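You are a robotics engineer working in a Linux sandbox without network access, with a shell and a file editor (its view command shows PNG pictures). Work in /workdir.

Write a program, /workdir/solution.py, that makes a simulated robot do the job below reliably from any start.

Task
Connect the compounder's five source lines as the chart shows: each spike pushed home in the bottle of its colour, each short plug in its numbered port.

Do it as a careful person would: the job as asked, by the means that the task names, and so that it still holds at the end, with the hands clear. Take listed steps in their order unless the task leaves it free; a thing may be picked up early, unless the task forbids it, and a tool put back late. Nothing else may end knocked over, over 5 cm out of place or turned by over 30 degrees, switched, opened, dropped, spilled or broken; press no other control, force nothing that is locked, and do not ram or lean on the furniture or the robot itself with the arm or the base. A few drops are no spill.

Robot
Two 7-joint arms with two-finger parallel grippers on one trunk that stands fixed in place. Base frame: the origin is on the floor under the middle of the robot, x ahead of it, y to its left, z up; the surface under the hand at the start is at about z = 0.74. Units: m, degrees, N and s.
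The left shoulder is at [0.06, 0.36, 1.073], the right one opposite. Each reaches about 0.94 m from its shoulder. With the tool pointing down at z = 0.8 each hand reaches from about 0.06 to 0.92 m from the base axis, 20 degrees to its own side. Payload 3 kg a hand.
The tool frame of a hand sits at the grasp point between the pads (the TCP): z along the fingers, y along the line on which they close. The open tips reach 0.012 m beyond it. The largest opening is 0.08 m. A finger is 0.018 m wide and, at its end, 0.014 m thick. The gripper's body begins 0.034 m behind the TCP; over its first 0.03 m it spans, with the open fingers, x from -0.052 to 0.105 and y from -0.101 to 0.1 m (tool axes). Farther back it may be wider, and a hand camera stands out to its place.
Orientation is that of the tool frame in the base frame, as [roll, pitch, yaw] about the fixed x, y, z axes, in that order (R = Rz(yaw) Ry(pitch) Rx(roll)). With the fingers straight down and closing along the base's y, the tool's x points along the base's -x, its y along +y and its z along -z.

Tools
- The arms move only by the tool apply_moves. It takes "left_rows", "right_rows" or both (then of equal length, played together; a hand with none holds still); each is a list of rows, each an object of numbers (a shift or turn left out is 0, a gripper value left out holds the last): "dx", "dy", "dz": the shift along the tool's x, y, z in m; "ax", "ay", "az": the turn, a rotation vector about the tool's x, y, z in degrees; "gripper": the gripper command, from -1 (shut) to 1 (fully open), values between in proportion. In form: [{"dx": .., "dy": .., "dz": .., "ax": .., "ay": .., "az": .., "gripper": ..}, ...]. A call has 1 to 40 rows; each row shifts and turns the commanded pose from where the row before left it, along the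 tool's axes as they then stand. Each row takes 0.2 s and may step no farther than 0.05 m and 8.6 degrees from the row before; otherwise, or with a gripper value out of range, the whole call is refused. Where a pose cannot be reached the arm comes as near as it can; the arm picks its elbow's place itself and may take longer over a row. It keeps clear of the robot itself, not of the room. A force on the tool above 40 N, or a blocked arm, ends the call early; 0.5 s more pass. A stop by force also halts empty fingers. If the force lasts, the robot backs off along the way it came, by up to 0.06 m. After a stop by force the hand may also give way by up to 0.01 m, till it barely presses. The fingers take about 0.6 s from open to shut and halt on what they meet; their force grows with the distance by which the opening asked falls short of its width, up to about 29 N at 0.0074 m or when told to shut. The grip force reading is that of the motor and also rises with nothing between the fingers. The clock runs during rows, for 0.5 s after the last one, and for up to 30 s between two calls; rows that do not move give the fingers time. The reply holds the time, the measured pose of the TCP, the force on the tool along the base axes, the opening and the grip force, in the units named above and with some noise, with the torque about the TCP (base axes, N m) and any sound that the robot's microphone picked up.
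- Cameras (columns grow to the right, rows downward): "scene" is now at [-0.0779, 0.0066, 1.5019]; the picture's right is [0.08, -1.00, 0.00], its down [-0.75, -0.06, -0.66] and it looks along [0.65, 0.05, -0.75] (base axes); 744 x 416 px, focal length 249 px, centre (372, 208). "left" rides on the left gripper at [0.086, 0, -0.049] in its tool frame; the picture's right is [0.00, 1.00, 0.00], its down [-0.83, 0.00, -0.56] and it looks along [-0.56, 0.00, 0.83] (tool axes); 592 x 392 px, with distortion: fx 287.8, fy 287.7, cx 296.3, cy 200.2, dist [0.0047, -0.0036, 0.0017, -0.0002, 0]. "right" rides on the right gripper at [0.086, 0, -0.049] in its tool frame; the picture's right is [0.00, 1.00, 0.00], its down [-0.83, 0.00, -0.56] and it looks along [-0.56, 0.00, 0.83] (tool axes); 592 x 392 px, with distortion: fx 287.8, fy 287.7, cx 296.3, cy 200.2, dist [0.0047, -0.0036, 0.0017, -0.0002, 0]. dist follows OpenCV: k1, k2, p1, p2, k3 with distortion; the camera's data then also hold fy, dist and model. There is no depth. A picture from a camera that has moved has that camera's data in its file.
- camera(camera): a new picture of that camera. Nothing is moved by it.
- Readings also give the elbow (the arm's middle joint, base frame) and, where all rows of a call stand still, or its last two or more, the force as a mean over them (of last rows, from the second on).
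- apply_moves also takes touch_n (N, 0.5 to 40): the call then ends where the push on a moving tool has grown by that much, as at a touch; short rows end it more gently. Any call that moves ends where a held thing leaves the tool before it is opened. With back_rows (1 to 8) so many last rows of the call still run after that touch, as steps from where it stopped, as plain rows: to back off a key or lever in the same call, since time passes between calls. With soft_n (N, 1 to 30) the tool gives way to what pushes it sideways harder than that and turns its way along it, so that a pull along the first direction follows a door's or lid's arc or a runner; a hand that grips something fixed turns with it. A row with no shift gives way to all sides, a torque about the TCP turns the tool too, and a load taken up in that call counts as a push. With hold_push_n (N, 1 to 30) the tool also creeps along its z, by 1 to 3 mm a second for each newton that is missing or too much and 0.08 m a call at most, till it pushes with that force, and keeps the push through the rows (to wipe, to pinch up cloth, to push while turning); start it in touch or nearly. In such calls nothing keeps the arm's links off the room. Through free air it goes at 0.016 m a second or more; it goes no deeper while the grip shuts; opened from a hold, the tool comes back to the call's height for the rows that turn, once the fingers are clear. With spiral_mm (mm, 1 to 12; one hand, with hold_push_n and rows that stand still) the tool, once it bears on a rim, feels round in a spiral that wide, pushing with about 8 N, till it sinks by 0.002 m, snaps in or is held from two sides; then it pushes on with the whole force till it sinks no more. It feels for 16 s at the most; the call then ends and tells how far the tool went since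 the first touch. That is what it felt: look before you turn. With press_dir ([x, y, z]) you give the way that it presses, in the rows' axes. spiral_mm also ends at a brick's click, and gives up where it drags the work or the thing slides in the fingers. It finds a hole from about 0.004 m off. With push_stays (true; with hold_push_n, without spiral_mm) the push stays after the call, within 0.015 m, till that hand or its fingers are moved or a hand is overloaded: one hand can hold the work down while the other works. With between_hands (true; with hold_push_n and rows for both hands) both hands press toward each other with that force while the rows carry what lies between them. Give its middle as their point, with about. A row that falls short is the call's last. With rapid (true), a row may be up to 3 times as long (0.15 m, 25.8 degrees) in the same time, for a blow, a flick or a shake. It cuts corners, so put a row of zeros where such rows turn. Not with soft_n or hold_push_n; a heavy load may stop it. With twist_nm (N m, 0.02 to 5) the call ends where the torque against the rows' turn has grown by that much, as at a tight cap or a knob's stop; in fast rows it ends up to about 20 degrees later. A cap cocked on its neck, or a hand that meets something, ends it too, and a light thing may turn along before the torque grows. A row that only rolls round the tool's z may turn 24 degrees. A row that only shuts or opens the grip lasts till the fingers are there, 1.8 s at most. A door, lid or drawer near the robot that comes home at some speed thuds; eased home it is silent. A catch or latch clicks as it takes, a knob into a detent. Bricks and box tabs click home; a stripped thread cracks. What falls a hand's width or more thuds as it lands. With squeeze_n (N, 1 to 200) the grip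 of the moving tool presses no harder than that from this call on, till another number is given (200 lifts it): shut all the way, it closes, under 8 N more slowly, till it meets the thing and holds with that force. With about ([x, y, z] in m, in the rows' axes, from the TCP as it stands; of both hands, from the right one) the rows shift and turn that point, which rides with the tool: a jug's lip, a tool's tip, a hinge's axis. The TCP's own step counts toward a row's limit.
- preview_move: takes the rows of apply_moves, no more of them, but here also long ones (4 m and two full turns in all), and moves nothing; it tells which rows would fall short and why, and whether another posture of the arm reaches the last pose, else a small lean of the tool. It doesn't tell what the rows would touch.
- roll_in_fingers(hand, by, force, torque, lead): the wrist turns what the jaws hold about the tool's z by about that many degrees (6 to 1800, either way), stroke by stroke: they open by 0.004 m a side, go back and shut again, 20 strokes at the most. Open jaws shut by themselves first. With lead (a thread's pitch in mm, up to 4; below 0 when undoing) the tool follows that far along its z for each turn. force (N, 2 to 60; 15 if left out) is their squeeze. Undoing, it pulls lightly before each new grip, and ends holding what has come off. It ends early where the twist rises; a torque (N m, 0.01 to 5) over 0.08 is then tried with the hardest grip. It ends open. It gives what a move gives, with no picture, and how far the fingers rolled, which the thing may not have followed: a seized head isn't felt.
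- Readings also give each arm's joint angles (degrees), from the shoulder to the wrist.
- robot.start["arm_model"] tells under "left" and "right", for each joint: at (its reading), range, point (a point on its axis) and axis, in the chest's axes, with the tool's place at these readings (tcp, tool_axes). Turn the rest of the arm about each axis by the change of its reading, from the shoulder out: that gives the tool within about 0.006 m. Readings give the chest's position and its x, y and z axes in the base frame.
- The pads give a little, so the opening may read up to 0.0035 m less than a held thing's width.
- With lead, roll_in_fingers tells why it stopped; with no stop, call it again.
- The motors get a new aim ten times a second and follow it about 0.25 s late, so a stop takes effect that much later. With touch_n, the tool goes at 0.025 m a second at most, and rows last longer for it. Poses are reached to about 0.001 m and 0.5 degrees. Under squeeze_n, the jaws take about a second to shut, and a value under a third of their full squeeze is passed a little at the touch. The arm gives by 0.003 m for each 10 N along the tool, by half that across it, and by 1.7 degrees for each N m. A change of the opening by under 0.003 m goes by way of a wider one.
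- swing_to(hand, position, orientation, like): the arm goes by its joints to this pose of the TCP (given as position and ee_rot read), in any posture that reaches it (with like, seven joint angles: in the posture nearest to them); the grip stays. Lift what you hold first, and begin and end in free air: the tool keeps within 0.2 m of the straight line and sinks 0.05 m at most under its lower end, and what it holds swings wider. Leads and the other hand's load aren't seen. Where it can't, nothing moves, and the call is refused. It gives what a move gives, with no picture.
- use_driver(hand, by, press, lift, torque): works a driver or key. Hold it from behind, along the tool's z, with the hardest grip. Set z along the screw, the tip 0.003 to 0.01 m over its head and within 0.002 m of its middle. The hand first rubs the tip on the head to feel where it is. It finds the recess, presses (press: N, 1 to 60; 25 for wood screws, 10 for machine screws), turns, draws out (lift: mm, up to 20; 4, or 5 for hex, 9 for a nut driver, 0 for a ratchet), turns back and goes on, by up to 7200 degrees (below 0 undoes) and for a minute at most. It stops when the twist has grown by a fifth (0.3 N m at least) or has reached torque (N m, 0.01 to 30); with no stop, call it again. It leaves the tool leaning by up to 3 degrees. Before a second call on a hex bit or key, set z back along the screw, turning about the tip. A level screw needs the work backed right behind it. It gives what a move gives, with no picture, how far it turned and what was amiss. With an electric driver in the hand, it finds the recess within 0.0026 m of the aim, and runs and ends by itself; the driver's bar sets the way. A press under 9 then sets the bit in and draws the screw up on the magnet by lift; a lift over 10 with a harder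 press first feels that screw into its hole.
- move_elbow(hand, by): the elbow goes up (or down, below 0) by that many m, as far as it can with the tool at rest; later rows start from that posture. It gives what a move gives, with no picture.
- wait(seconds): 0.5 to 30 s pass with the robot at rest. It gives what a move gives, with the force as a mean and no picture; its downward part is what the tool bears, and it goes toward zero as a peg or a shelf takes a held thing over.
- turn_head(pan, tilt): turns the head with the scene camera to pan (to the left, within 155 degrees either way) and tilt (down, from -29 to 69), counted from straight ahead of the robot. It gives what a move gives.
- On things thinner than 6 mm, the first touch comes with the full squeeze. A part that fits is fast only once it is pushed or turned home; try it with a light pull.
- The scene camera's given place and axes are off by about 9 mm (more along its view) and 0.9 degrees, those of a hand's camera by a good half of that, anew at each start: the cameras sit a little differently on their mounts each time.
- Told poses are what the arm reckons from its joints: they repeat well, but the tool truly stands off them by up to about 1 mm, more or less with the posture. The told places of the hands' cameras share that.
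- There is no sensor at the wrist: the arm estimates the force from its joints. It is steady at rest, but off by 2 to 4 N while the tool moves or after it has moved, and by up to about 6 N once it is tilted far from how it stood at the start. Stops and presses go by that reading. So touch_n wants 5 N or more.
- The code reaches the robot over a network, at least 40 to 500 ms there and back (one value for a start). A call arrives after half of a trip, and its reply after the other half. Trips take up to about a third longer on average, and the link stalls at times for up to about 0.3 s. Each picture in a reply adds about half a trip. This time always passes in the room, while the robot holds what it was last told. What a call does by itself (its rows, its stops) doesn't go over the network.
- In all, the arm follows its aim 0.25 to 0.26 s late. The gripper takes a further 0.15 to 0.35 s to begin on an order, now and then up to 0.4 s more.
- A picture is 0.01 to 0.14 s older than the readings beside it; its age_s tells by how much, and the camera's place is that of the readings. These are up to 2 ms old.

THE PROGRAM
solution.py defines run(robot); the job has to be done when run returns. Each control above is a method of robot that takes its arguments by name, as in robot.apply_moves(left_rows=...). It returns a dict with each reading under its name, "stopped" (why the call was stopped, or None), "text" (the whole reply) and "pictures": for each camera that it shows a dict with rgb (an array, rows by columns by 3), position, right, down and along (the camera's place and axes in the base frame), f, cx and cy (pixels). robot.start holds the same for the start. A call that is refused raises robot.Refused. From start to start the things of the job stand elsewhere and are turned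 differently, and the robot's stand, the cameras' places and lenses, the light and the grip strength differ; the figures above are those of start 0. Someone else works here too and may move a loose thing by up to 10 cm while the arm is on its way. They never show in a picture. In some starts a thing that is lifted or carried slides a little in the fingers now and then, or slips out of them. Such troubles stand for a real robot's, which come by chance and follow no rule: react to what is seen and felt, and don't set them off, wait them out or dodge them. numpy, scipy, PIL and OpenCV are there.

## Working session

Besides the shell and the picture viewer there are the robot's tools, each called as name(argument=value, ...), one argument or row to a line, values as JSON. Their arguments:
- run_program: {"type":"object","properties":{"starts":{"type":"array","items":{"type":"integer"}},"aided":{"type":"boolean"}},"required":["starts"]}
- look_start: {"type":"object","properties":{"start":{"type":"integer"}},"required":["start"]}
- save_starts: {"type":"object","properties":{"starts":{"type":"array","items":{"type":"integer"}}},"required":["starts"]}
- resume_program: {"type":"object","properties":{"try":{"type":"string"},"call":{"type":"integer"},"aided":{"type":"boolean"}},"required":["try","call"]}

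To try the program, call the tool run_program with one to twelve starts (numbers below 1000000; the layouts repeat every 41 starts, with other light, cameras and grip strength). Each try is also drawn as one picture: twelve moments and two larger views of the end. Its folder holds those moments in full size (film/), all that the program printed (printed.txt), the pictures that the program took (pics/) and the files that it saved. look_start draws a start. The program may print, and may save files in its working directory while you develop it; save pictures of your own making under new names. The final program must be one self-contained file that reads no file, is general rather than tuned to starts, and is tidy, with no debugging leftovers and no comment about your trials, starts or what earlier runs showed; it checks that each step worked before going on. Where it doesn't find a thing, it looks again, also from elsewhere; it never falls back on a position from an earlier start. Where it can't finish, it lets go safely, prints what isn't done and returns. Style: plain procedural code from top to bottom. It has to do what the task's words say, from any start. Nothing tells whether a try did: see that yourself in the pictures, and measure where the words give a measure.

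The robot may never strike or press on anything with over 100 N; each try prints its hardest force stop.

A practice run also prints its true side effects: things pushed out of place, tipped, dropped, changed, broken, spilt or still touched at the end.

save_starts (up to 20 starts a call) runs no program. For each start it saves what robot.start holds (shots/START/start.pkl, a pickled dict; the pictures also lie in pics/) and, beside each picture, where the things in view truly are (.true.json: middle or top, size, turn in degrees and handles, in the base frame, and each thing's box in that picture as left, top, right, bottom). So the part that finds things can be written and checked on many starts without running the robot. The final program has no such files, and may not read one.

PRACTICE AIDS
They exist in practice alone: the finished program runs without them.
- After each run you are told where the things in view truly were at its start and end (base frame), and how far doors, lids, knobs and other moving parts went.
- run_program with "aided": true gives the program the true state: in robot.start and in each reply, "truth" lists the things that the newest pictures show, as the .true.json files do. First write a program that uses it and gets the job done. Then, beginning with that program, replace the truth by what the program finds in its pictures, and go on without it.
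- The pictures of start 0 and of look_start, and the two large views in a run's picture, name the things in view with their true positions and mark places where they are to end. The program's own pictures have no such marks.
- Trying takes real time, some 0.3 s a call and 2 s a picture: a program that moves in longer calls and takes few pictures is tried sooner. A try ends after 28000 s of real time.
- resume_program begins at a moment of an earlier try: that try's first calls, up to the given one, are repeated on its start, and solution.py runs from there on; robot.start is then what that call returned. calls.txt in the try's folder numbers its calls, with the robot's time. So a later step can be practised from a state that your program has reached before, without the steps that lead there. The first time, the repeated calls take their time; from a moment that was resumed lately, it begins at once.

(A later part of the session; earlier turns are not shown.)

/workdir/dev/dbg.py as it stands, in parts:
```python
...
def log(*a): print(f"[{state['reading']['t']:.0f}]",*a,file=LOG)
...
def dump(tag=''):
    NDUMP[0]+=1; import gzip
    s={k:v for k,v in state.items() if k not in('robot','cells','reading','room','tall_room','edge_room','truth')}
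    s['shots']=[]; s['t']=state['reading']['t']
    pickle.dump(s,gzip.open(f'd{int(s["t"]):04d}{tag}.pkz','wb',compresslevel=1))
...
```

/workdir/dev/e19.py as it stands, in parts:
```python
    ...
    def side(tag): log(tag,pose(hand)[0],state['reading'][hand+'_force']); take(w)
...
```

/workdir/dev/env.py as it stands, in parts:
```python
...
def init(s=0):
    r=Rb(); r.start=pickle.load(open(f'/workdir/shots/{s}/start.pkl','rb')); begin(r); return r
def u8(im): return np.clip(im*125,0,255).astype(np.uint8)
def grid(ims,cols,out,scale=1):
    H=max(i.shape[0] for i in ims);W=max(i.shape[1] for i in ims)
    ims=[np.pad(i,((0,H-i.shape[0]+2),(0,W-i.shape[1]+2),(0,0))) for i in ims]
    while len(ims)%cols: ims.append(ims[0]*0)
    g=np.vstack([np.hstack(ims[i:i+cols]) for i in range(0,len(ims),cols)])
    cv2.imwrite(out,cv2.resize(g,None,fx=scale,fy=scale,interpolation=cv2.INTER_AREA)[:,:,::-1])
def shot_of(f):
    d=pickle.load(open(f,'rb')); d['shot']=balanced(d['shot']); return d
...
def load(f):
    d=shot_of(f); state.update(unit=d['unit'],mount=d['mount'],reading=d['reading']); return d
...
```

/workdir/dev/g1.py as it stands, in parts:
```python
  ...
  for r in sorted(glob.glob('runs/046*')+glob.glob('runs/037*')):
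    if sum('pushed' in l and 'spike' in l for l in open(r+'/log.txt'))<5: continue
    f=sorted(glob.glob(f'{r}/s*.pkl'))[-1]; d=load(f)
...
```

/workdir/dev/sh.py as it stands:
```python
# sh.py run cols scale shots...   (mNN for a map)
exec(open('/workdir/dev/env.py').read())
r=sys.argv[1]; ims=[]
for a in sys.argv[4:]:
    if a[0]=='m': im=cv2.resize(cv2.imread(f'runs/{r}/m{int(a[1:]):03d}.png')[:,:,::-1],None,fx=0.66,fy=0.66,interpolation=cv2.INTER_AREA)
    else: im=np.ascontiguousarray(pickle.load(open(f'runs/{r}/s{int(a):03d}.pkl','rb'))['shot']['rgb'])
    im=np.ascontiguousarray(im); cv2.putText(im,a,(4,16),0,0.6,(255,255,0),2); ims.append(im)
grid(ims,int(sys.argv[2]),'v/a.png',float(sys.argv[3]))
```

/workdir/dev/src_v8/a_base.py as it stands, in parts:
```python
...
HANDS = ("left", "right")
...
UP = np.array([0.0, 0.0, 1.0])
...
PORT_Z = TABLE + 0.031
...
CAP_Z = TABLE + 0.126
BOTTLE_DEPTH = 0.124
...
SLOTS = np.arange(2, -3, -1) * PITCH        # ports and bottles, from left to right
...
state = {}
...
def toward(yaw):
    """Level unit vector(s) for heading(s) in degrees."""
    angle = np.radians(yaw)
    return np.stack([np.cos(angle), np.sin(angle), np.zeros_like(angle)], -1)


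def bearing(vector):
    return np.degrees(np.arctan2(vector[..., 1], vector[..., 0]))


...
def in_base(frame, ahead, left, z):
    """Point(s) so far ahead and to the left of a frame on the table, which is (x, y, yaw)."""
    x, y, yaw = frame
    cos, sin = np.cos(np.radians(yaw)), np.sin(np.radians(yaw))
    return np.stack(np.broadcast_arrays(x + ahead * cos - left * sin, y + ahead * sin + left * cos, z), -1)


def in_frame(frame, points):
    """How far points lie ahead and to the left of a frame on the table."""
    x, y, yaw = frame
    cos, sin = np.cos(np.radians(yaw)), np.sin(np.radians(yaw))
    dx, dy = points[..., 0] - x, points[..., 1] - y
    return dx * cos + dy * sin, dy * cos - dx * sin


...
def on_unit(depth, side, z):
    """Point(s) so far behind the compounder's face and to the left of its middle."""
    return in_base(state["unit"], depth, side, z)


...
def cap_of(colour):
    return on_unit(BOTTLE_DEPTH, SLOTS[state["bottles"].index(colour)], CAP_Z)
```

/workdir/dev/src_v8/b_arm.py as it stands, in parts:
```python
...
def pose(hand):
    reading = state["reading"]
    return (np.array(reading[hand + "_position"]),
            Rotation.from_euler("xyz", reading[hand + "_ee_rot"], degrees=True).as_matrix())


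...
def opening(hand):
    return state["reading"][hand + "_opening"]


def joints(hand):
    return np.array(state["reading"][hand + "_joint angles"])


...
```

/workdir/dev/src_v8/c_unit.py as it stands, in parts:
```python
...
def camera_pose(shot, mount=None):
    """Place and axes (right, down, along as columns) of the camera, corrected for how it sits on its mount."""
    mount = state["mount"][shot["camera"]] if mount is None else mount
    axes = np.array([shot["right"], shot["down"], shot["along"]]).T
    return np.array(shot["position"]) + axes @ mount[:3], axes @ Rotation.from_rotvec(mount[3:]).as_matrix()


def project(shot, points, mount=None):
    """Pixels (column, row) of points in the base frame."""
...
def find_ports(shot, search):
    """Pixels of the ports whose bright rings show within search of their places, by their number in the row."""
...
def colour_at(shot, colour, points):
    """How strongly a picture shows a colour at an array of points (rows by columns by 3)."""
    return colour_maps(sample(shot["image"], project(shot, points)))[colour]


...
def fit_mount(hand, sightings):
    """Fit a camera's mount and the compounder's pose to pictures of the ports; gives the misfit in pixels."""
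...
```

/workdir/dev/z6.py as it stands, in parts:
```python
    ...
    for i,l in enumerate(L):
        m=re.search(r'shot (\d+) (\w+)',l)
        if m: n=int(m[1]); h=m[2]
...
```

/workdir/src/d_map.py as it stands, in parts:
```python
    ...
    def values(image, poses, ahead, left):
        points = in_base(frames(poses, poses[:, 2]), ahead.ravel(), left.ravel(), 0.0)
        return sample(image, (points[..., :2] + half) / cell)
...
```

```bash
cd /workdir; cat > dev/t22.py <<'E'
exec(open('/workdir/dev/env.py').read())
init(0)
for r in ['runs/056_start67','runs/056_start75','runs/056_start99','runs/056_start80']:
    print(r)
    for hand,ns in (('left',range(2,9)),('right',range(9,16))):
        for n in ns:
            d=load(f'{r}/s{n:03d}.pkl'); s=d['shot']
            if s['camera']!=hand: continue
            p,o=pose(hand)
            ax=np.array([s['right'],s['down'],s['along']]).T
            print('  ',hand,n,(o.T@(s['position']-p)*1e3).round(1),Rotation.from_matrix(o.T@ax).as_euler('xyz',degrees=True).round(2),joints(hand).round(), s['position'])
E
python dev/t22.py
```

```text
runs/056_start67
   left 2 [ 86.   -1.2 -50. ] [-34.28   0.05  90.04] [ 10.   2.  18. 138.  -5.  36.  36.] [0.4183 0.1172 0.9908]
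   left 3 [ 85.1  -1.2 -49.6] [-34.19   0.1   90.01] [  4.   9.  20. 143.  -4.  19.  -7.] [0.4427 0.1971 0.9218]
   left 4 [ 85.7  -1.  -49.8] [-34.2    0.04  90.01] [ 50.  16. -25. 141. -58.   7.  89.] [0.4103 0.1038 0.8659]
   left 5 [ 86.9  -0.6 -49.9] [-34.27  -0.04  90.12] [ 43.  15. -10. 130. -13.  34.  89.] [0.4583 0.0121 0.921 ]
   left 6 [ 86.1  -1.  -49.6] [-34.18   0.05  90.06] [ 42.  -2. -13. 147. -44.  19.  72.] [0.3933 0.1052 0.9555]
   left 7 [ 85.8  -0.6 -48.6] [-34.14   0.08  89.93] [ 10.  47. -29.  53.  14. 114. -14.] [0.6509 0.4275 1.1369]
   left 8 [ 87.1  -1.  -49.9] [-34.16   0.11  90.1 ] [ 33. -18. -28. 136.  -5.  89.   9.] [0.3492 0.3383 1.1378]
   right 9 [ 86.3  -0.7 -49.2] [-34.22   0.03  89.99] [ 26.  22.  25. 112. -17.  46.  56.] [0.3838 0.1006 0.9861]
   right 10 [ 85.8  -0.5 -48.9] [-34.18   0.03  90.08] [ 40.  36.  12.  96. -23.  50.  98.] [0.4386 0.1996 0.9213]
   right 11 [ 86.4  -0.9 -48.9] [-34.26   0.09  90.01] [ 40.  31.   7. 114. -49.  24.  82.] [0.4088 0.1032 0.8652]
   right 12 [ 86.7  -0.3 -49.5] [-34.3    0.02  90.18] [ 12.  30.  33. 114. -28.  32.  16.] [0.458  0.015  0.9214]
   right 13 [ 85.8  -0.5 -48.9] [-34.2    0.02  90.01] [ 34.  19.  16. 117. -42.  32.  76.] [0.3931 0.1026 0.9559]
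   right 14 [ 84.6  -0.8 -47.3] [-33.97  -0.08  90.15] [  7.  52.  14.  40.  -2. 117.  18.] [ 0.6495 -0.1893  1.1388]
   right 15 [ 86.   -0.6 -49.1] [-34.2    0.06  90.03] [  8.  -3.  22. 123.  16.  87.  25.] [ 0.3519 -0.0988  1.1394]
runs/056_start75
   left 2 [ 85.8  -0.8 -50. ] [-34.18  -0.28  90.1 ] [ -8.  15.  48. 126. -22.  43.  67.] [ 0.4071 -0.0092  0.9888]
   left 3 [ 84.5  -0.9 -49.5] [-34.22  -0.08  90.08] [-16.  21.  48. 134. -37.  26.  33.] [0.4265 0.0921 0.9211]
   left 4 [ 84.5  -0.9 -49. ] [-34.16  -0.12  90.1 ] [ 14.  24.  26. 127. -65.  31. 105.] [ 0.4123 -0.0175  0.8657]
   left 5 [ 86.2  -0.7 -49.9] [-34.24  -0.08  90.14] [ 13.  28.  30. 112. -32.  48. 116.] [ 0.4713 -0.1004  0.9211]
   left 6 [ 85.1  -1.5 -49.5] [-34.18   0.01  89.88] [ 10.  10.  32. 131. -47.  34.  91.] [ 0.3945 -0.02    0.9554]
   left 7 [ 84.5  -0.5 -49.5] [-34.1    0.19  89.86] [-10.  44.  23.  55. -11. 112.   9.] [0.6499 0.3256 1.1409]
   left 8 [ 85.1  -1.5 -50.7] [-34.01  -0.05  90.04] [-17. -15.  31. 134.  13.  89.   8.] [0.35   0.236  1.1376]
   right 9 [ 85.8  -0.7 -49.2] [-34.18  -0.06  90.  ] [ 18.   8.  23. 130.  -9.  38.  35.] [ 0.3872 -0.0245  0.9889]
   right 10 [ 85.7  -0.2 -48.7] [-34.27  -0.04  89.96] [ 31.  24.  12. 117. -23.  39.  88.] [0.4336 0.0818 0.9205]
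   right 11 [ 85.7  -0.7 -49. ] [-34.16  -0.07  90.08] [ 34.  22.   2. 130. -58.  12.  78.] [ 0.411  -0.0158  0.8657]
   right 12 [ 86.3  -0.4 -49.3] [-34.2   -0.04  90.07] [ -6.  22.  40. 129. -24.  26.  -1.] [ 0.4696 -0.1007  0.9209]
   right 13 [ 85.4  -0.7 -48.7] [-34.16  -0.02  89.96] [ 15.   8.  24. 136. -42.  20.  63.] [ 0.3947 -0.0191  0.9565]
   right 14 [ 86.1  -0.7 -49.1] [-34.22  -0.02  90.05] [ -2.  44.  14.  53.  -5. 113.  10.] [ 0.6495 -0.2917  1.1406]
   right 15 [ 85.4  -0.8 -49.3] [-34.17  -0.03  90.07] [ -4. -12.  23. 131.  13.  89.  14.] [ 0.3502 -0.202   1.1385]
runs/056_start99
   left 2 [ 86.6  -0.9 -49.4] [-34.38  -0.04  90.  ] [  1.  24.  39. 113. -24.  46.  38.] [0.4641 0.0036 0.9873]
   left 3 [ 85.7  -1.2 -49.5] [-34.21  -0.02  89.9 ] [ -6.  34.  42. 114. -32.  34.   1.] [0.5255 0.0682 0.921 ]
   left 4 [ 85.9  -1.2 -50.2] [-34.25   0.07  90.08] [ 24.  30.  12. 117. -54.  17.  70.] [ 0.4692 -0.0172  0.8667]
   left 5 [ 86.9  -0.9 -50.3] [-34.24   0.06  89.86] [ 26.  33.  17. 102. -27.  45.  85.] [ 0.4847 -0.1155  0.9213]
   left 6 [ 86.1  -1.4 -50. ] [-34.18   0.13  89.9 ] [ 19.  17.  20. 123. -40.  23.  57.] [ 0.4535 -0.0113  0.9566]
   left 7 [ 87.3  -1.3 -49.2] [-34.28   0.18  89.89] [ -2.  47.  19.  50.  -7. 114.  13.] [0.6501 0.2577 1.1385]
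   left 8 [ 87.1  -1.  -49.5] [-34.23   0.02  89.94] [ -3.  -9.  26. 129.  14.  88.  17.] [0.3507 0.1648 1.1372]
   right 9 [ 86.4  -0.5 -49.2] [-34.28   0.06  89.91] [ 13.  13.  23. 123. -13.  42.  59.] [ 0.4446 -0.0101  0.9916]
   right 10 [ 85.7  -0.9 -49. ] [-34.16   0.04  89.95] [ 25.  29.  12. 106. -22.  47. 104.] [0.5369 0.0696 0.9216]
   right 11 [ 86.2  -0.6 -49.6] [-34.18   0.04  90.07] [ 28.  24.   5. 123. -53.  24.  94.] [ 0.4691 -0.0123  0.8661]
   right 12 [ 86.5   0.2 -49.3] [-34.26   0.05  90.13] [ -5.  22.  33. 126. -26.  27.  21.] [ 0.4859 -0.1151  0.9216]
   right 13 [ 86.2   0.2 -49. ] [-34.25   0.04  89.93] [ 17.  12.  19. 127. -44.  33.  85.] [ 0.4533 -0.0089  0.9557]
   right 14 [ 86.8  -0.2 -49. ] [-34.26  -0.16  89.96] [ -7.  44.  12.  54.  -7. 113.   3.] [ 0.651  -0.3616  1.1383]
   right 15 [ 85.5   0.1 -48.9] [-34.2   -0.38  90.23] [-10. -15.  20. 134.   9.  90.   6.] [ 0.3505 -0.2709  1.1388]
runs/056_start80
   left 2 [ 87.4   0.6 -49.6] [-34.27   0.1   90.  ] [ 10.   5.  18. 134.  -8.  37.  42.] [0.4358 0.1071 0.9867]
   left 3 [ 87.1   0.  -50. ] [-34.18   0.07  90.08] [  3.  11.  20. 140.  -7.  20.  -2.] [0.4542 0.1963 0.9207]
   left 4 [ 86.9   0.3 -50.6] [-34.28  -0.03  90.2 ] [ 45.  17. -21. 138. -54.  10.  88.] [0.4326 0.1017 0.8667]
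   left 5 [ 85.7   1.4 -49.9] [-34.35  -0.12  90.19] [ 39.  18.  -8. 126. -13.  36.  90.] [0.4865 0.0159 0.9213]
   left 6 [ 86.4   0.8 -49.8] [-34.26   0.04  90.02] [ 39.   1. -11. 143. -42.  21.  74.] [0.4159 0.1009 0.9568]
   left 7 [ 86.8  -0.  -50.1] [-34.23   0.13  89.91] [  6.  46. -22.  52.  10. 113. -13.] [0.6502 0.4379 1.139 ]
   left 8 [ 87.3   0.9 -49.2] [-34.18  -0.02  89.99] [ 24. -17. -21. 136.  -3.  89.   7.] [0.3491 0.3457 1.138 ]
   right 9 [ 86.1   0.4 -49.2] [-34.3    0.02  90.07] [  8.  30.  44. 107. -30.  51.  57.] [0.4085 0.0975 0.9907]
   right 10 [ 86.2  -0.3 -49.1] [-34.27   0.13  90.01] [ 27.  42.  28.  89. -35.  56. 100.] [0.4613 0.2047 0.9215]
   right 11 [ 84.8   0.6 -48.9] [-34.17  -0.09  90.17] [ 23.  36.  24. 109. -62.  30.  84.] [0.4334 0.1041 0.8656]
   right 12 [ 86.7   1.2 -49.1] [-34.36  -0.11  90.1 ] [ -1.  41.  47. 106. -42.  41.  19.] [0.4897 0.018  0.9227]
   right 13 [ 86.    0.5 -49.6] [-34.27   0.05  90.05] [ 17.  25.  33. 113. -52.  36.  76.] [0.4155 0.1007 0.9549]
   right 14 [ 87.1  -0.2 -48.7] [-34.2   -0.    90.05] [  0.  56.  32.  38. -15. 118.  23.] [ 0.6492 -0.1836  1.1381]
   right 15 [ 85.8   0.2 -48.9] [-34.19   0.1   89.96] [-18.  -5.  48. 123.  18.  87.  24.] [ 0.3498 -0.0945  1.1391]
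```

```bash
cd /workdir; cat > dev/t23.py <<'E'
exec(open('/workdir/dev/env.py').read())
init(0)
r='056_start67'
for hand,ns in (('left',range(2,9)),('right',range(9,16))):
    ds=[load(f'runs/{r}/s{n:03d}.pkl') for n in ns]
    u,m=ds[5]['unit'],dict(ds[5]['mount'])
    state['unit'],state['mount']=u,dict(m)
    sg=[(d['shot'],find_ports(d['shot'],0.004)) for d in ds[:5]]
    for k in range(6):
        state['unit'],state['mount']=u,dict(m)
        f=fit_mount(hand,sg[:k]+sg[k+1:])
        print(hand,k,state['unit'],(state['mount'][hand]*1e3).round(1),round(f,2))
    for k in range(4):
        state['unit'],state['mount']=u,dict(m)
        f=fit_mount(hand,sg[k:k+2])
        print(hand,k,k+1,state['unit'],(state['mount'][hand]*1e3).round(1),round(f,2))
E
python dev/t23.py; python dev/sh.py 056_start67 3 0.9 2 3 4 5 6 12
```

```text
left 0 [0.5624 0.1177 4.7477] [  4.6   1.7   2.7  11.2 -10.3  11.3] 0.45
left 1 [0.5619 0.1188 4.9786] [ 5.7  2.6  2.5 16.  -9.5  9.5] 0.37
left 2 [0.5625 0.1179 5.1189] [ 3.4  0.5  2.4  7.  -4.2  8.8] 0.19
left 3 [0.5627 0.1168 4.8376] [  4.    3.2   3.2  17.2 -11.1   9.2] 0.25
left 4 [0.5625 0.1178 4.6182] [  4.7   1.9   2.6  12.2 -10.8  14.3] 0.46
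left 5 [0.5625 0.1177 4.7906] [ 4.5  1.9  2.7 12.2 -9.8 11.3] 0.43
left 0 1 [0.5621 0.1189 5.7096] [ 2.6 -0.4  1.9  5.5  2.8  1.7] 0.11
left 1 2 [0.5631 0.1161 5.7184] [0.7 1.3 3.6 5.5 3.8 1.8] 0.1
left 2 3 [0.5605 0.1194 5.6793] [4.5 0.1 1.8 5.4 2.3 2.2] 0.12
left 3 4 [0.5618 0.1173 5.6917] [ 2.3 -1.2  1.6  1.4  0.9  0.4] 0.08
right 0 [0.5614 0.1202 5.8545] [ 2.9 -0.2  1.6  3.9 -0.1  7.9] 0.24
right 1 [0.5612 0.1195 6.1928] [ 1.6 -1.3  1.1 -0.2  4.3  3.9] 0.22
right 2 [0.5613 0.1202 6.2217] [ 1.5 -0.2  1.6  3.7  6.6  4.7] 0.21
right 3 [0.5616 0.1208 6.2061] [ 2.4 -1.1  1.5 -0.9  5.4  4.7] 0.2
right 4 [0.5613 0.1201 6.1765] [ 1.8 -1.   1.6  0.   5.1  4.6] 0.27
right 5 [0.5613 0.1202 6.1396] [ 1.9 -0.7  1.5  1.7  4.9  5.1] 0.27
right 0 1 [0.5613 0.1194 6.2228] [0.9 0.2 1.9 3.7 6.2 4.7] 0.09
right 1 2 [0.5619 0.1211 6.2226] [ 2.8 -0.   1.6  4.6  5.7  4. ] 0.11
right 2 3 [0.5616 0.1192 6.0822] [ 1.5 -0.2  1.3  5.5  2.4  5.4] 0.16
right 3 4 [0.5614 0.1198 6.0816] [ 1.8 -0.1  1.7  4.9  3.6  5.9] 0.13
```

View /workdir/v/a.png

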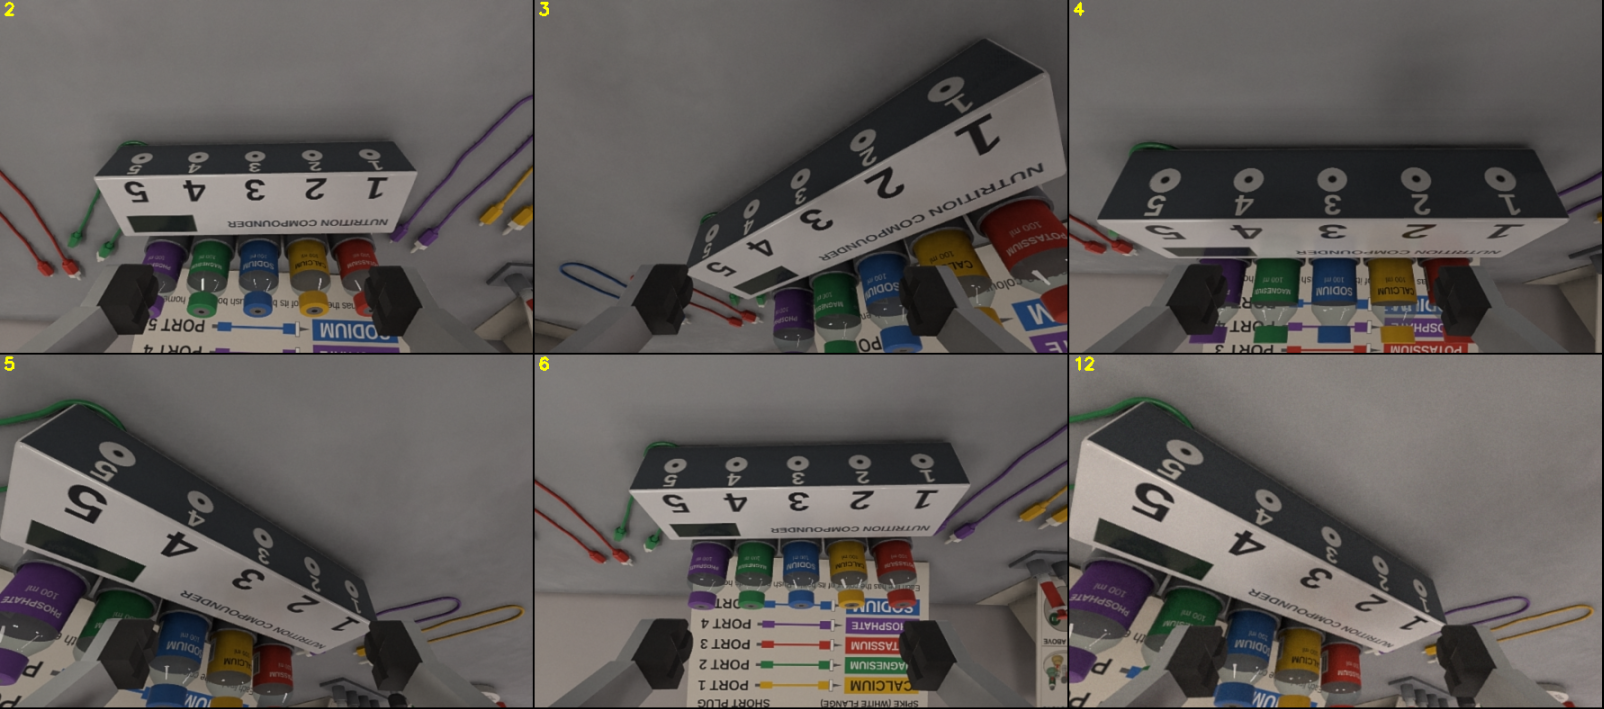

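```bash
cd /workdir; cat > dev/t24.py <<'E'
exec(open('/workdir/dev/env.py').read())
import re,os
init(0)
data=[]
for r in sorted(glob.glob('runs/056_*')+glob.glob('runs/046_*')+glob.glob('runs/042_*')):
    if not os.path.exists(r+'/d0066.pkz') and not glob.glob(r+'/*.pkz'): continue
    import gzip
    st=pickle.load(gzip.open(sorted(glob.glob(r+'/d*.pkz'))[0]))
    L=open(r+'/log.txt').read().splitlines()
    first=next(i for i,l in enumerate(L) if 'work_on' in l)
    shots={h:[int(l.split()[2]) for l in L[:first] if 'shot' in l and l.endswith(h)] for h in HANDS}
    sg={}
    for h in HANDS:
        ds=[shot_of(f'{r}/s{n:03d}.pkl') for n in shots[h]]
        state['unit'],state['mount']=st['units'][h],dict(st['mount'])
        s=[(d['shot'],find_ports(d['shot'],0.004)) for d in ds[:-2]]
        sg[h]=[({k:v for k,v in a.items() if k not in('rgb','image')},p) for a,p in s if len(p)>=3][-5:]
    obs=[];last=None
    for l in L[first:]:
        m=re.search(r'shot (\d+) (\w+)',l)
        if m: last=(int(m[1]),m[2])
        m=re.search(r'pushed (\w+) (\w+) \[(.*?)\]',l)
        if m:
            d=pickle.load(open(f'{r}/s{last[0]:03d}.pkl','rb')); h=last[1]
            if np.abs(d['unit']-st['units'][h]).max()>1e-9: continue
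            v=np.array([float(x) for x in m[3].split()]); u=st['units'][h]
            if m[2]=='plug': dep,side,lat=0.0,SLOTS[st['chart'].index(m[1])],v[1]
            else: dep,side,lat=BOTTLE_DEPTH,SLOTS[st['bottles'].index(m[1])],-v[1]
            obs.append((h,m[2],dep,side,in_base(u,dep,side+lat,0.0)))
    data.append((r,st['units'],st['mount'],sg,obs))
pickle.dump(data,open('dev/cal.pkl','wb')); print(len(data))
E
python dev/t24.py; cat > dev/t25.py <<'E'
exec(open('/workdir/dev/env.py').read())
init(0)
data=pickle.load(open('dev/cal.pkl','rb'))
def fit(sg,units,mounts,hands,px,sp,sr,mp,mr):
    S=[(k,s,p) for k,h in enumerate(hands) for s,p in sg[h]]
    n=len(hands)
    def f(v):
        M=v[3:3+6*n].reshape(-1,6); V=v[3+6*n:].reshape(-1,6)
        e=[(project(s,in_base(v[:3],0.0,SLOTS[list(p)],PORT_Z),M[k]+V[i])-list(p.values())).ravel()/px for i,(k,s,p) in enumerate(S)]
        return np.concatenate(e+[(M/np.repeat([mp,mr],3)).ravel(),(V/np.repeat([sp,sr],3)).ravel()])
    x0=np.r_[units[hands[0]],np.concatenate([mounts[h] for h in hands]),np.zeros(6*len(S))]
    r=least_squares(f,x0,x_scale=np.r_[0.001,0.001,0.1,np.full(len(x0)-3,0.001)],max_nfev=6)
    return r.x[:3],r.x[3:3+6*n].reshape(-1,6)
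def score(tag,est):
    E=[];
    for (r,units,mounts,sg,obs) in data:
        U=est(sg,units,mounts)
        for h in HANDS:
            e=[in_frame(U[h],p)[1]-side for hh,k,dep,side,p in obs if hh==h]
            if e: E.append((np.mean(e)*1e3,r[5:],h))
    a=np.array([e[0] for e in E]); print(tag,'rms %.2f'%np.sqrt(np.mean(a**2)),[(round(x,1),r,h[0]) for x,r,h in sorted(E,key=lambda e:-abs(e[0]))[:4]],flush=True)
score('old',lambda sg,u,m:u)
score('mean',lambda sg,u,m:{h:(u['left']+u['right'])/2 for h in HANDS})
for sp,sr in ((0.0003,0.001),(0.0006,0.002),(0.001,0.001),(0.001,0.003)):
    score(f'single {sp} {sr}',lambda sg,u,m:{h:fit(sg,u,m,[h],0.15,sp,sr,0.004,0.005)[0] for h in HANDS})
    score(f'joint {sp} {sr}',lambda sg,u,m:dict.fromkeys(HANDS,fit(sg,u,m,HANDS,0.15,sp,sr,0.004,0.005)[0]))
print(np.std([m[h] for _,_,m,_,_ in data for h in HANDS],0))
E
time python dev/t25.py
```

```text
Traceback (most recent call last):
  File "/workdir/dev/t24.py", line 10, in <module>
    first=next(i for i,l in enumerate(L) if 'work_on' in l)
StopIteration
Traceback (most recent call last):
  File "/workdir/dev/t25.py", line 3, in <module>
    data=pickle.load(open('dev/cal.pkl','rb'))
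                     ~~~~^^^^^^^^^^^^^^^^^^^^
FileNotFoundError: [Errno 2] No such file or directory: 'dev/cal.pkl'

real	0m0.358s
user	0m0.512s
sys	0m0.036s
```

```bash
cd /workdir; sed -i "s/    first=next(i for i,l in enumerate(L) if 'work_on' in l)/    first=next((i for i,l in enumerate(L) if 'work_on' in l),0)\n    if not first: continue/" dev/t24.py; python dev/t24.py; time python dev/t25.py
```

```text
24
old rms 1.07 [(np.float64(5.4), '056_start67', 'l'), (np.float64(1.4), '056_start99', 'l'), (np.float64(1.4), '056_start75', 'l'), (np.float64(-1.3), '046_start38', 'l')]
mean rms 1.01 [(np.float64(4.2), '056_start67', 'l'), (np.float64(2.1), '046_start35', 'r'), (np.float64(1.8), '056_start67', 'r'), (np.float64(1.5), '056_start91', 'r')]
single 0.0003 0.001 rms 1.04 [(np.float64(5.1), '056_start67', 'l'), (np.float64(1.6), '056_start99', 'l'), (np.float64(-1.5), '046_start31', 'l'), (np.float64(-1.4), '046_start38', 'l')]
joint 0.0003 0.001 rms 1.01 [(np.float64(4.1), '056_start67', 'l'), (np.float64(2.0), '046_start35', 'r'), (np.float64(1.8), '056_start67', 'r'), (np.float64(1.6), '056_start91', 'r')]
single 0.0006 0.002 rms 1.04 [(np.float64(5.1), '056_start67', 'l'), (np.float64(-1.7), '046_start31', 'l'), (np.float64(1.4), '056_start99', 'l'), (np.float64(-1.3), '046_start38', 'l')]
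joint 0.0006 0.002 rms 1.01 [(np.float64(4.2), '056_start67', 'l'), (np.float64(1.9), '046_start35', 'r'), (np.float64(1.8), '056_start67', 'r'), (np.float64(1.7), '056_start91', 'r')]
single 0.001 0.001 rms 1.07 [(np.float64(5.3), '056_start67', 'l'), (np.float64(-1.8), '046_start31', 'l'), (np.float64(1.5), '056_start99', 'l'), (np.float64(-1.3), '046_start38', 'l')]
joint 0.001 0.001 rms 1.01 [(np.float64(4.2), '056_start67', 'l'), (np.float64(2.1), '046_start35', 'r'), (np.float64(1.9), '056_start67', 'r'), (np.float64(1.8), '056_start91', 'r')]
single 0.001 0.003 rms 1.07 [(np.float64(5.2), '056_start67', 'l'), (np.float64(-2.0), '046_start31', 'l'), (np.float64(1.3), '056_start99', 'l'), (np.float64(-1.2), '046_start38', 'l')]
joint 0.001 0.003 rms 1.01 [(np.float64(4.2), '056_start67', 'l'), (np.float64(1.9), '046_start35', 'r'), (np.float64(1.9), '056_start67', 'r'), (np.float64(1.7), '056_start91', 'r')]
[0.0033 0.0029 0.005  0.0054 0.0054 0.0052]
real	0m24.635s
user	0m40.263s
sys	0m0.060s
```

```bash
cd /workdir; cat > dev/t26.py <<'E'
exec(open('/workdir/dev/env.py').read())
init(0)
ims=[]
for r,n in (('056_start67',34),('056_start67',28),('056_start67',59),('056_start67',2)):
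    d=load(f'runs/{r}/s{n:03d}.pkl'); s=d['shot']; h=s['camera']
    if n==2: d2=load(f'runs/{r}/s008.pkl'); state['reading']=d['reading']
    p,o=pose(h); im=cv2.resize(u8(s['image']),None,fx=3,fy=3,interpolation=cv2.INTER_CUBIC)
    pts=[p+o@[x,y,z] for x in (0.009,) for y in (-opening(h)/2,0,opening(h)/2) for z in (0,0.012)]+list(on_unit(0,SLOTS,PORT_Z))+list(on_unit(BOTTLE_DEPTH,SLOTS,CAP_Z))
    for q in project(s,np.array(pts)): cv2.drawMarker(im,tuple(int(round(v*3+1)) for v in q),(255,255,0),cv2.MARKER_CROSS,10,1)
    fp=find_ports(s,0.01); print(n,h,{k:(v-project(s,on_unit(0,SLOTS[k],PORT_Z))).round(1) for k,v in fp.items()},joints(h),p)
    ims.append(im[450:1176,400:1400])
grid(ims,2,'v/a.png',0.9)
E
python dev/t26.py
```

```text
34 left {1: array([ 3. , -1.5])} [-80.7 -54.5 112.9 122.1  66.3  55.2  -3. ] [0.5156 0.0586 0.8281]
28 right {1: array([ 0.7, -0.4]), 3: array([ 0.6, -0.4])} [ 51.4  36.9  -5.5 102.6   5.3  40.2  36.9] [0.5136 0.116  0.8333]
59 left {} [ 111.6   57.4  -76.7  144.8 -126.5   36.4   21.7] [0.5606 0.2158 0.9462]
2 left {0: array([-0.4, -0.1]), 1: array([0. , 0.2]), 2: array([-0. ,  0.2]), 3: array([0.2, 0.3]), 4: array([0.2, 0.4])} [  9.5   1.6  18.5 137.9  -4.6  36.5  36.1] [0.5077 0.1252 0.9479]
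```

View /workdir/v/a.png

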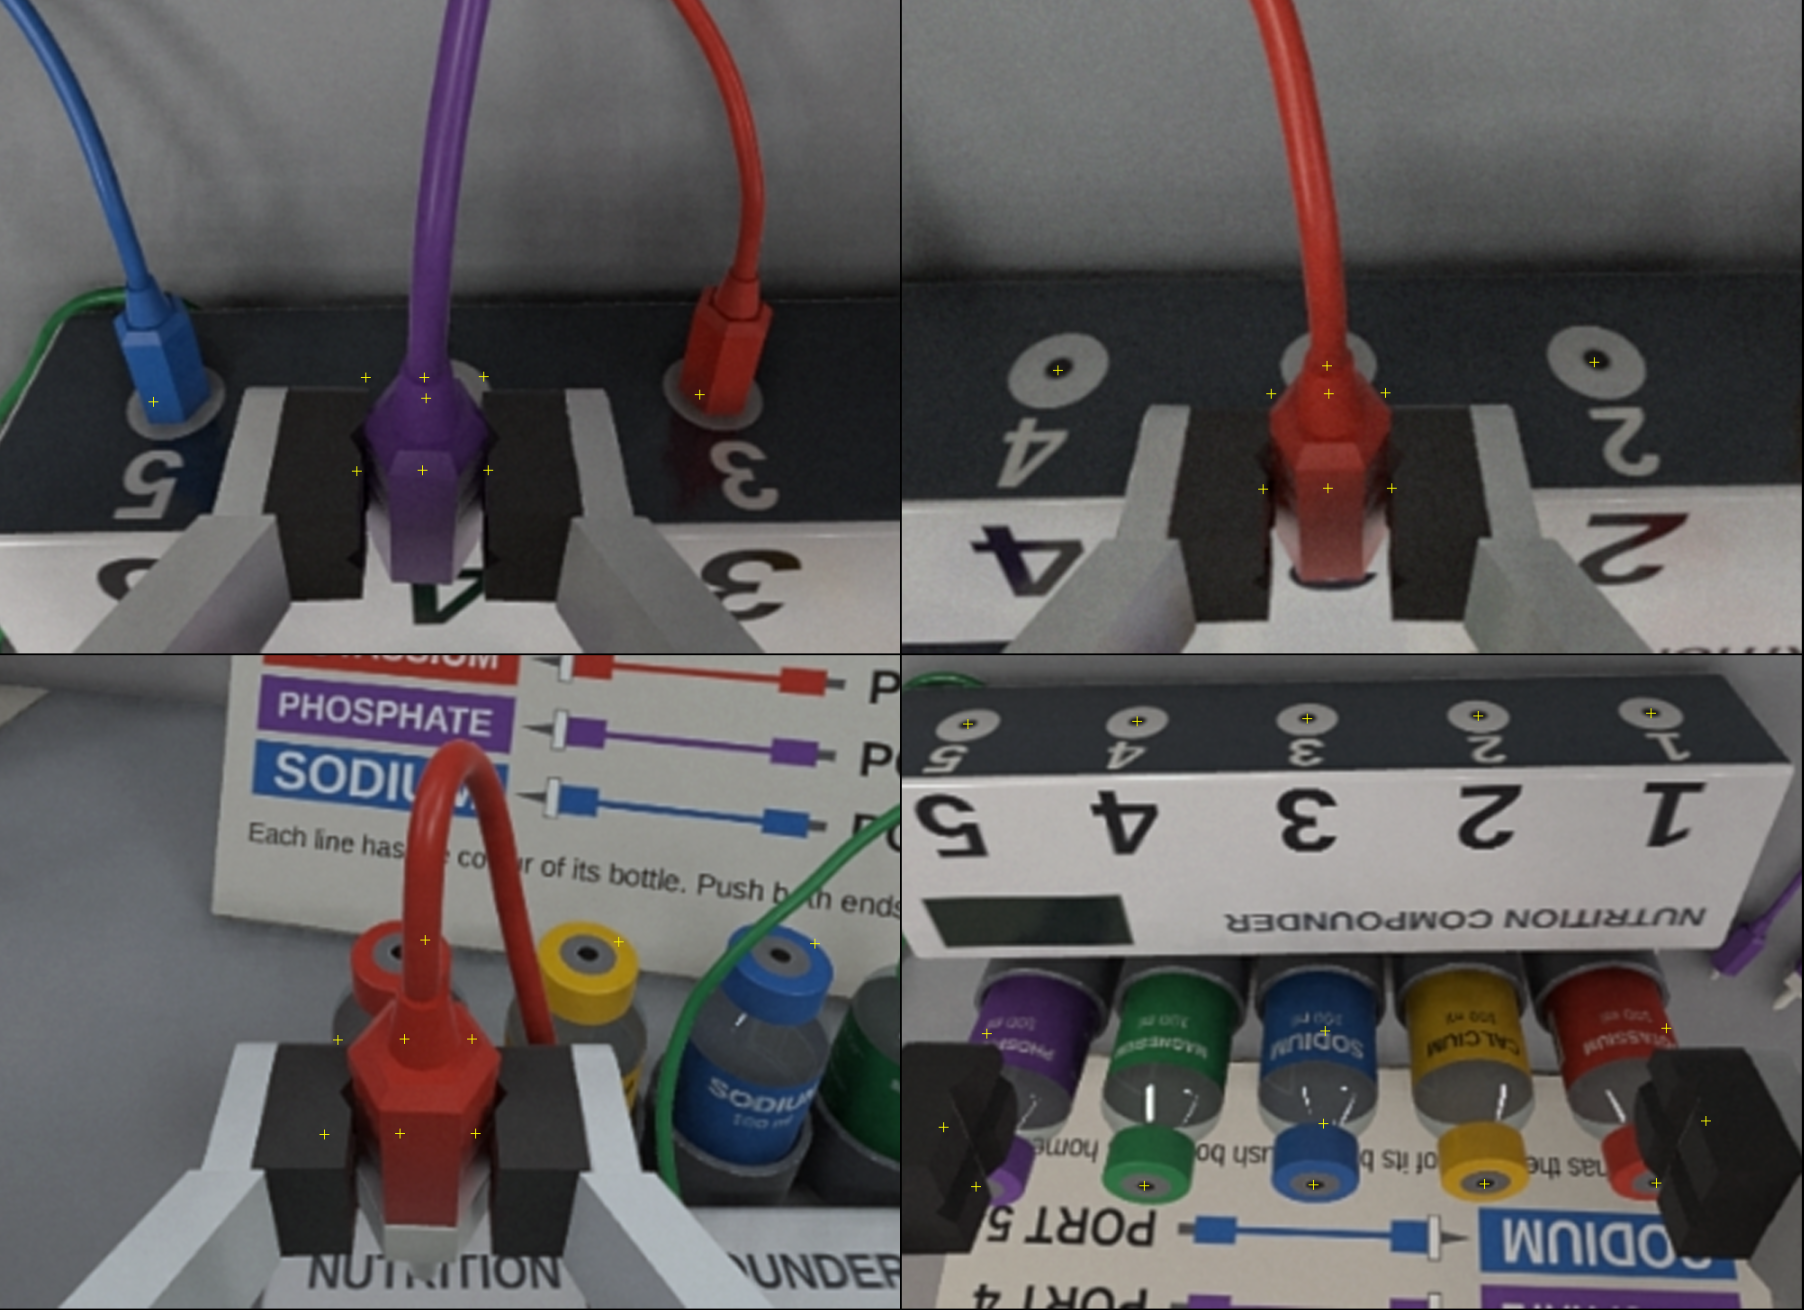

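```bash
cd /workdir; cat > dev/t27.py <<'E'
exec(open('/workdir/dev/env.py').read())
import re,gzip
init(0)
def cap_offsets(shot,colours):
    left=toward(state['unit'][2]+90.0)
    across=np.arange(-0.03,0.03,0.0005); out={}
    template=(np.abs(np.arange(-0.019,0.0191,0.0005))<0.014).astype(np.float32)[None]
    for colour in colours:
        cap=cap_of(colour); side=toward(bearing(cap-camera_pose(shot)[0])+90.0)
        pts=cap+across[:,None]*side+np.array([0.0,-0.002,-0.004])[:,None,None]*UP
        s=np.minimum(colour_at(shot,colour,pts),0.25).mean(0,keepdims=True).astype(np.float32)
        m=cv2.matchTemplate(s,template,cv2.TM_CCOEFF_NORMED)[0]
        out[colour]=((m.argmax()-(len(m)-1)/2)*0.0005/(side@left),m.max())
    return out
for r in sorted(glob.glob('runs/056_*')):
    st=pickle.load(gzip.open(sorted(glob.glob(r+'/d*.pkz'))[0])); state.update(bottles=st['bottles'],chart=st['chart'])
    L=open(r+'/log.txt').read().splitlines(); n=None; print(r)
    for i,l in enumerate(L):
        m=re.search(r'shot (\d+) (\w+)',l)
        if m and 'pivot' in ''.join(L[i+1:i+3]) and n is None: n=int(m[1])
        if 'work_on' in l and 'FAIL' not in l: n=None
        m=re.search(r'pushed (\w+) spike \[(.*?)\]',l) or re.search(r'the (\w+) spike did not go in()',l)
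        if m and n:
            d=load(f'{r}/s{n:03d}.pkl'); s=d['shot']; h=s['camera']; p,o=pose(h)
            v=[float(x)*1e3 for x in m[2].split()] or [9,9,9]
            k=st['bottles'].index(m[1])
            off=cap_offsets(s,st['bottles'][max(k-1,0):k+2])
            good=[a for a,b in off.values() if b>0.8]
            print('  ',n,h[0],m[1][:3],'true left %+.1f'%-v[1],'| seen %+.1f'%(np.median(good)*1e3 if good else 99),'| cam-tcp %+.1f'%(-(o.T@(s['position']-p)-st['lens'][h][0])[1]*1e3),{c[:1]+'*'*(c==m[1]):(round(a*1e3,1),round(float(b),2)) for c,(a,b) in off.items()})
E
python dev/t27.py | sed 's/np.float64//g'
```

```text
runs/056_start103
   51 r pur true left +0.3 | seen +99.0 | cam-tcp -0.8 {'g': ((-0.8), 0.3), 'p*': ((-0.3), 0.51)}
   56 l red true left +0.4 | seen +99.0 | cam-tcp -1.5 {'r*': ((-0.3), 0.64), 'y': ((-0.3), 0.21)}
   61 r gre true left +0.4 | seen +99.0 | cam-tcp -1.1 {'b': ((-1.3), 0.36), 'g*': ((-0.8), 0.54), 'p': ((0.3), 0.44)}
   66 l yel true left +0.6 | seen +99.0 | cam-tcp -1.5 {'r': ((-0.3), 0.47), 'y*': ((2.3), 0.74), 'b': ((2.3), 0.36)}
   71 l blu true left +0.6 | seen +99.0 | cam-tcp -1.2 {'y': ((-0.3), 0.48), 'b*': ((1.8), 0.67), 'g': ((-11.1), 0.3)}
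runs/056_start67
   49 r gre true left +0.4 | seen +99.0 | cam-tcp -1.8 {'b': ((-1.3), 0.59), 'g*': ((10.8), 0.46), 'p': ((1.3), 0.65)}
   54 r pur true left +1.1 | seen +1.3 | cam-tcp -2.2 {'g': ((-0.3), 0.75), 'p*': ((1.3), 0.94)}
   59 l red true left -9.0 | seen +99.0 | cam-tcp -2.4 {'r*': ((8.3), 0.63), 'y': ((9.1), 0.73)}
   78 l blu true left -9.0 | seen +99.0 | cam-tcp -2.8 {'y': ((-4.5), 0.39), 'b*': ((9.3), 0.59), 'g': ((1.8), 0.59)}
   131 r yel true left +0.6 | seen +99.0 | cam-tcp -1.6 {'r': ((-11.4), 0.24), 'y*': ((3.3), 0.65), 'b': ((-1.3), 0.61)}
runs/056_start75
   60 l blu true left +1.4 | seen +99.0 | cam-tcp -2.4 {'y': ((10.1), 0.47), 'b*': ((-10.8), 0.53), 'g': ((1.9), 0.42)}
   65 r pur true left +0.2 | seen +99.0 | cam-tcp -1.1 {'g': ((0.8), 0.32), 'p*': ((0.8), 0.55)}
   70 l yel true left +0.8 | seen +99.0 | cam-tcp -2.7 {'r': ((0.8), 0.62), 'y*': ((-10.8), 0.63), 'b': ((0.8), 0.56)}
   77 l red true left +1.4 | seen +99.0 | cam-tcp -2.4 {'r*': ((-10.8), 0.63), 'y': ((-11.6), 0.32)}
runs/056_start78
   50 r pur true left -0.0 | seen +99.0 | cam-tcp +1.1 {'g': ((1.3), 0.46), 'p*': ((10.8), 0.38)}
   58 l yel true left -0.4 | seen +99.0 | cam-tcp +2.0 {'r': ((-1.3), 0.49), 'y*': ((-0.8), 0.76), 'b': ((-0.3), 0.61)}
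   63 l red true left -0.4 | seen +99.0 | cam-tcp +2.6 {'r*': ((9.8), 0.57), 'y': ((6.1), 0.37)}
   68 r gre true left -0.1 | seen +99.0 | cam-tcp +0.4 {'b': ((-1.9), 0.28), 'g*': ((10.8), 0.46), 'p': ((-0.3), 0.34)}
   74 r blu true left -0.6 | seen +99.0 | cam-tcp +0.3 {'y': ((11.6), 0.49), 'b*': ((10.8), 0.41), 'g': ((-1.8), 0.37)}
runs/056_start80
   52 r pur true left -0.7 | seen +99.0 | cam-tcp +1.3 {'g': ((-0.3), 0.32), 'p*': ((-0.8), 0.43)}
   57 l red true left -0.9 | seen +99.0 | cam-tcp +1.4 {'r*': ((0.8), 0.52), 'y': ((-0.3), 0.46)}
   62 r gre true left +0.2 | seen +99.0 | cam-tcp +0.9 {'b': ((-0.8), 0.3), 'g*': ((-0.8), 0.56), 'p': ((0.3), 0.45)}
   67 l yel true left -0.9 | seen +99.0 | cam-tcp +1.5 {'r': ((0.8), 0.35), 'y*': ((2.3), 0.31), 'b': ((-0.3), 0.67)}
   72 l blu true left -0.9 | seen +99.0 | cam-tcp +1.6 {'y': ((0.3), 0.72), 'b*': ((-0.8), 0.55), 'g': ((-0.8), 0.51)}
runs/056_start82
   45 r pur true left -0.0 | seen +99.0 | cam-tcp +0.7 {'g': ((0.8), 0.31), 'p*': ((-10.9), 0.38)}
   50 l red true left -0.5 | seen +99.0 | cam-tcp +1.8 {'r*': ((-1.3), 0.1), 'y': ((-11.3), 0.28)}
   55 r gre true left -0.1 | seen +99.0 | cam-tcp +0.4 {'b': ((0.3), 0.26), 'g*': ((-10.9), 0.44), 'p': ((1.9), 0.42)}
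   60 l yel true left -0.2 | seen +99.0 | cam-tcp +1.7 {'r': ((0.3), 0.2), 'y*': ((2.8), 0.37), 'b': ((1.3), 0.35)}
   65 r blu true left -0.2 | seen +99.0 | cam-tcp +1.1 {'y': ((-0.3), 0.41), 'b*': ((-10.8), 0.36), 'g': ((1.9), 0.42)}
runs/056_start83
   44 r gre true left -0.3 | seen +99.0 | cam-tcp +1.2 {'b': ((-10.8), 0.4), 'g*': ((0.3), 0.64), 'p': ((0.3), 0.36)}
   49 r pur true left +0.1 | seen +0.3 | cam-tcp +0.3 {'g': ((2.4), 0.44), 'p*': ((0.3), 0.8)}
   54 l yel true left +0.5 | seen +99.0 | cam-tcp +1.8 {'r': ((0.8), 0.3), 'y*': ((1.8), 0.77), 'b': ((4.0), 0.26)}
   59 l blu true left +0.1 | seen +0.3 | cam-tcp +1.8 {'y': ((-11.3), 0.3), 'b*': ((0.3), 0.84), 'g': ((1.3), 0.47)}
   64 l red true left +0.3 | seen +99.0 | cam-tcp +2.0 {'r*': ((0.3), 0.77), 'y': ((0.8), 0.43)}
runs/056_start85
   50 r pur true left +0.3 | seen +99.0 | cam-tcp -0.9 {'g': ((7.1), 0.37), 'p*': ((-10.8), 0.41)}
   58 r red true left +0.3 | seen +99.0 | cam-tcp -1.0 {'r*': ((-10.8), 0.4), 'y': ((-0.8), 0.19)}
   63 r gre true left +0.9 | seen +99.0 | cam-tcp -1.0 {'b': ((-0.3), 0.46), 'g*': ((10.8), 0.36), 'p': ((0.3), 0.51)}
   68 l yel true left +1.2 | seen +99.0 | cam-tcp -1.4 {'r': ((8.3), 0.44), 'y*': ((1.8), 0.67), 'b': ((2.9), 0.44)}
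   73 l blu true left +1.1 | seen +99.0 | cam-tcp -2.4 {'y': ((-0.8), 0.58), 'b*': ((1.8), 0.73), 'g': ((-11.3), 0.34)}
runs/056_start87
   47 r pur true left -0.4 | seen +99.0 | cam-tcp +0.8 {'g': ((-4.5), 0.38), 'p*': ((0.3), 0.79)}
   52 l red true left -1.1 | seen +99.0 | cam-tcp +2.7 {'r*': ((6.8), 0.64), 'y': ((2.3), 0.45)}
   57 r gre true left +0.2 | seen +99.0 | cam-tcp +0.6 {'b': ((0.8), 0.33), 'g*': ((0.8), 0.62), 'p': ((1.3), 0.33)}
   62 l yel true left -0.9 | seen +99.0 | cam-tcp +1.9 {'r': ((4.6), 0.37), 'y*': ((1.3), 0.79), 'b': ((0.3), 0.69)}
   67 l blu true left -0.6 | seen -0.3 | cam-tcp +1.8 {'y': ((-1.3), 0.64), 'b*': ((-0.3), 0.86), 'g': ((-11.4), 0.34)}
runs/056_start91
   52 l red true left -0.1 | seen +99.0 | cam-tcp -2.2 {'r*': ((-3.8), 0.7), 'y': ((0.3), 0.57)}
   62 r pur true left +1.0 | seen +99.0 | cam-tcp -1.1 {'g': ((-11.4), 0.35), 'p*': ((-0.3), 0.58)}
   67 l yel true left +0.1 | seen +99.0 | cam-tcp -2.4 {'r': ((-3.6), 0.57), 'y*': ((-0.8), 0.8), 'b': ((-0.8), 0.72)}
   72 r gre true left +0.8 | seen +0.3 | cam-tcp -1.2 {'b': ((2.4), 0.47), 'g*': ((0.3), 0.82), 'p': ((0.3), 0.34)}
   77 l blu true left +0.3 | seen -2.3 | cam-tcp -2.0 {'y': ((-3.0), 0.59), 'b*': ((-2.3), 0.87), 'g': ((-2.3), 0.61)}
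runs/056_start97
   81 r gre true left +0.1 | seen +99.0 | cam-tcp -1.0 {'b': ((-0.8), 0.28), 'g*': ((-0.3), 0.75), 'p': ((-0.3), 0.28)}
   86 l yel true left -0.1 | seen +99.0 | cam-tcp -2.5 {'r': ((-2.9), 0.79), 'y*': ((-1.8), 0.76), 'b': ((0.3), 0.69)}
   100 l blu true left +0.3 | seen -1.3 | cam-tcp -2.6 {'y': ((-0.3), 0.73), 'b*': ((-1.3), 0.86), 'g': ((1.9), 0.51)}
   110 r red true left +0.1 | seen +99.0 | cam-tcp -1.0 {'r*': ((-0.8), 0.78), 'y': ((2.4), 0.73)}
   136 l pur true left +0.3 | seen +99.0 | cam-tcp -2.6 {'g': ((-11.4), 0.0), 'p*': ((-1.8), 0.62)}
runs/056_start99
   54 r pur true left +0.2 | seen +99.0 | cam-tcp -1.7 {'g': ((-0.3), 0.32), 'p*': ((-0.3), 0.6)}
   59 l red true left +1.0 | seen +99.0 | cam-tcp -2.1 {'r*': ((-0.3), 0.56), 'y': ((-10.9), 0.23)}
   64 r gre true left +0.2 | seen +99.0 | cam-tcp -1.1 {'b': ((0.3), 0.33), 'g*': ((-10.8), 0.4), 'p': ((1.3), 0.33)}
   69 l yel true left +0.9 | seen +99.0 | cam-tcp -2.0 {'r': ((0.3), 0.31), 'y*': ((-0.3), 0.74), 'b': ((2.3), 0.33)}
   74 r blu true left +0.2 | seen +99.0 | cam-tcp -1.3 {'y': ((-0.8), 0.35), 'b*': ((-0.3), 0.49), 'g': ((11.4), 0.26)}
```

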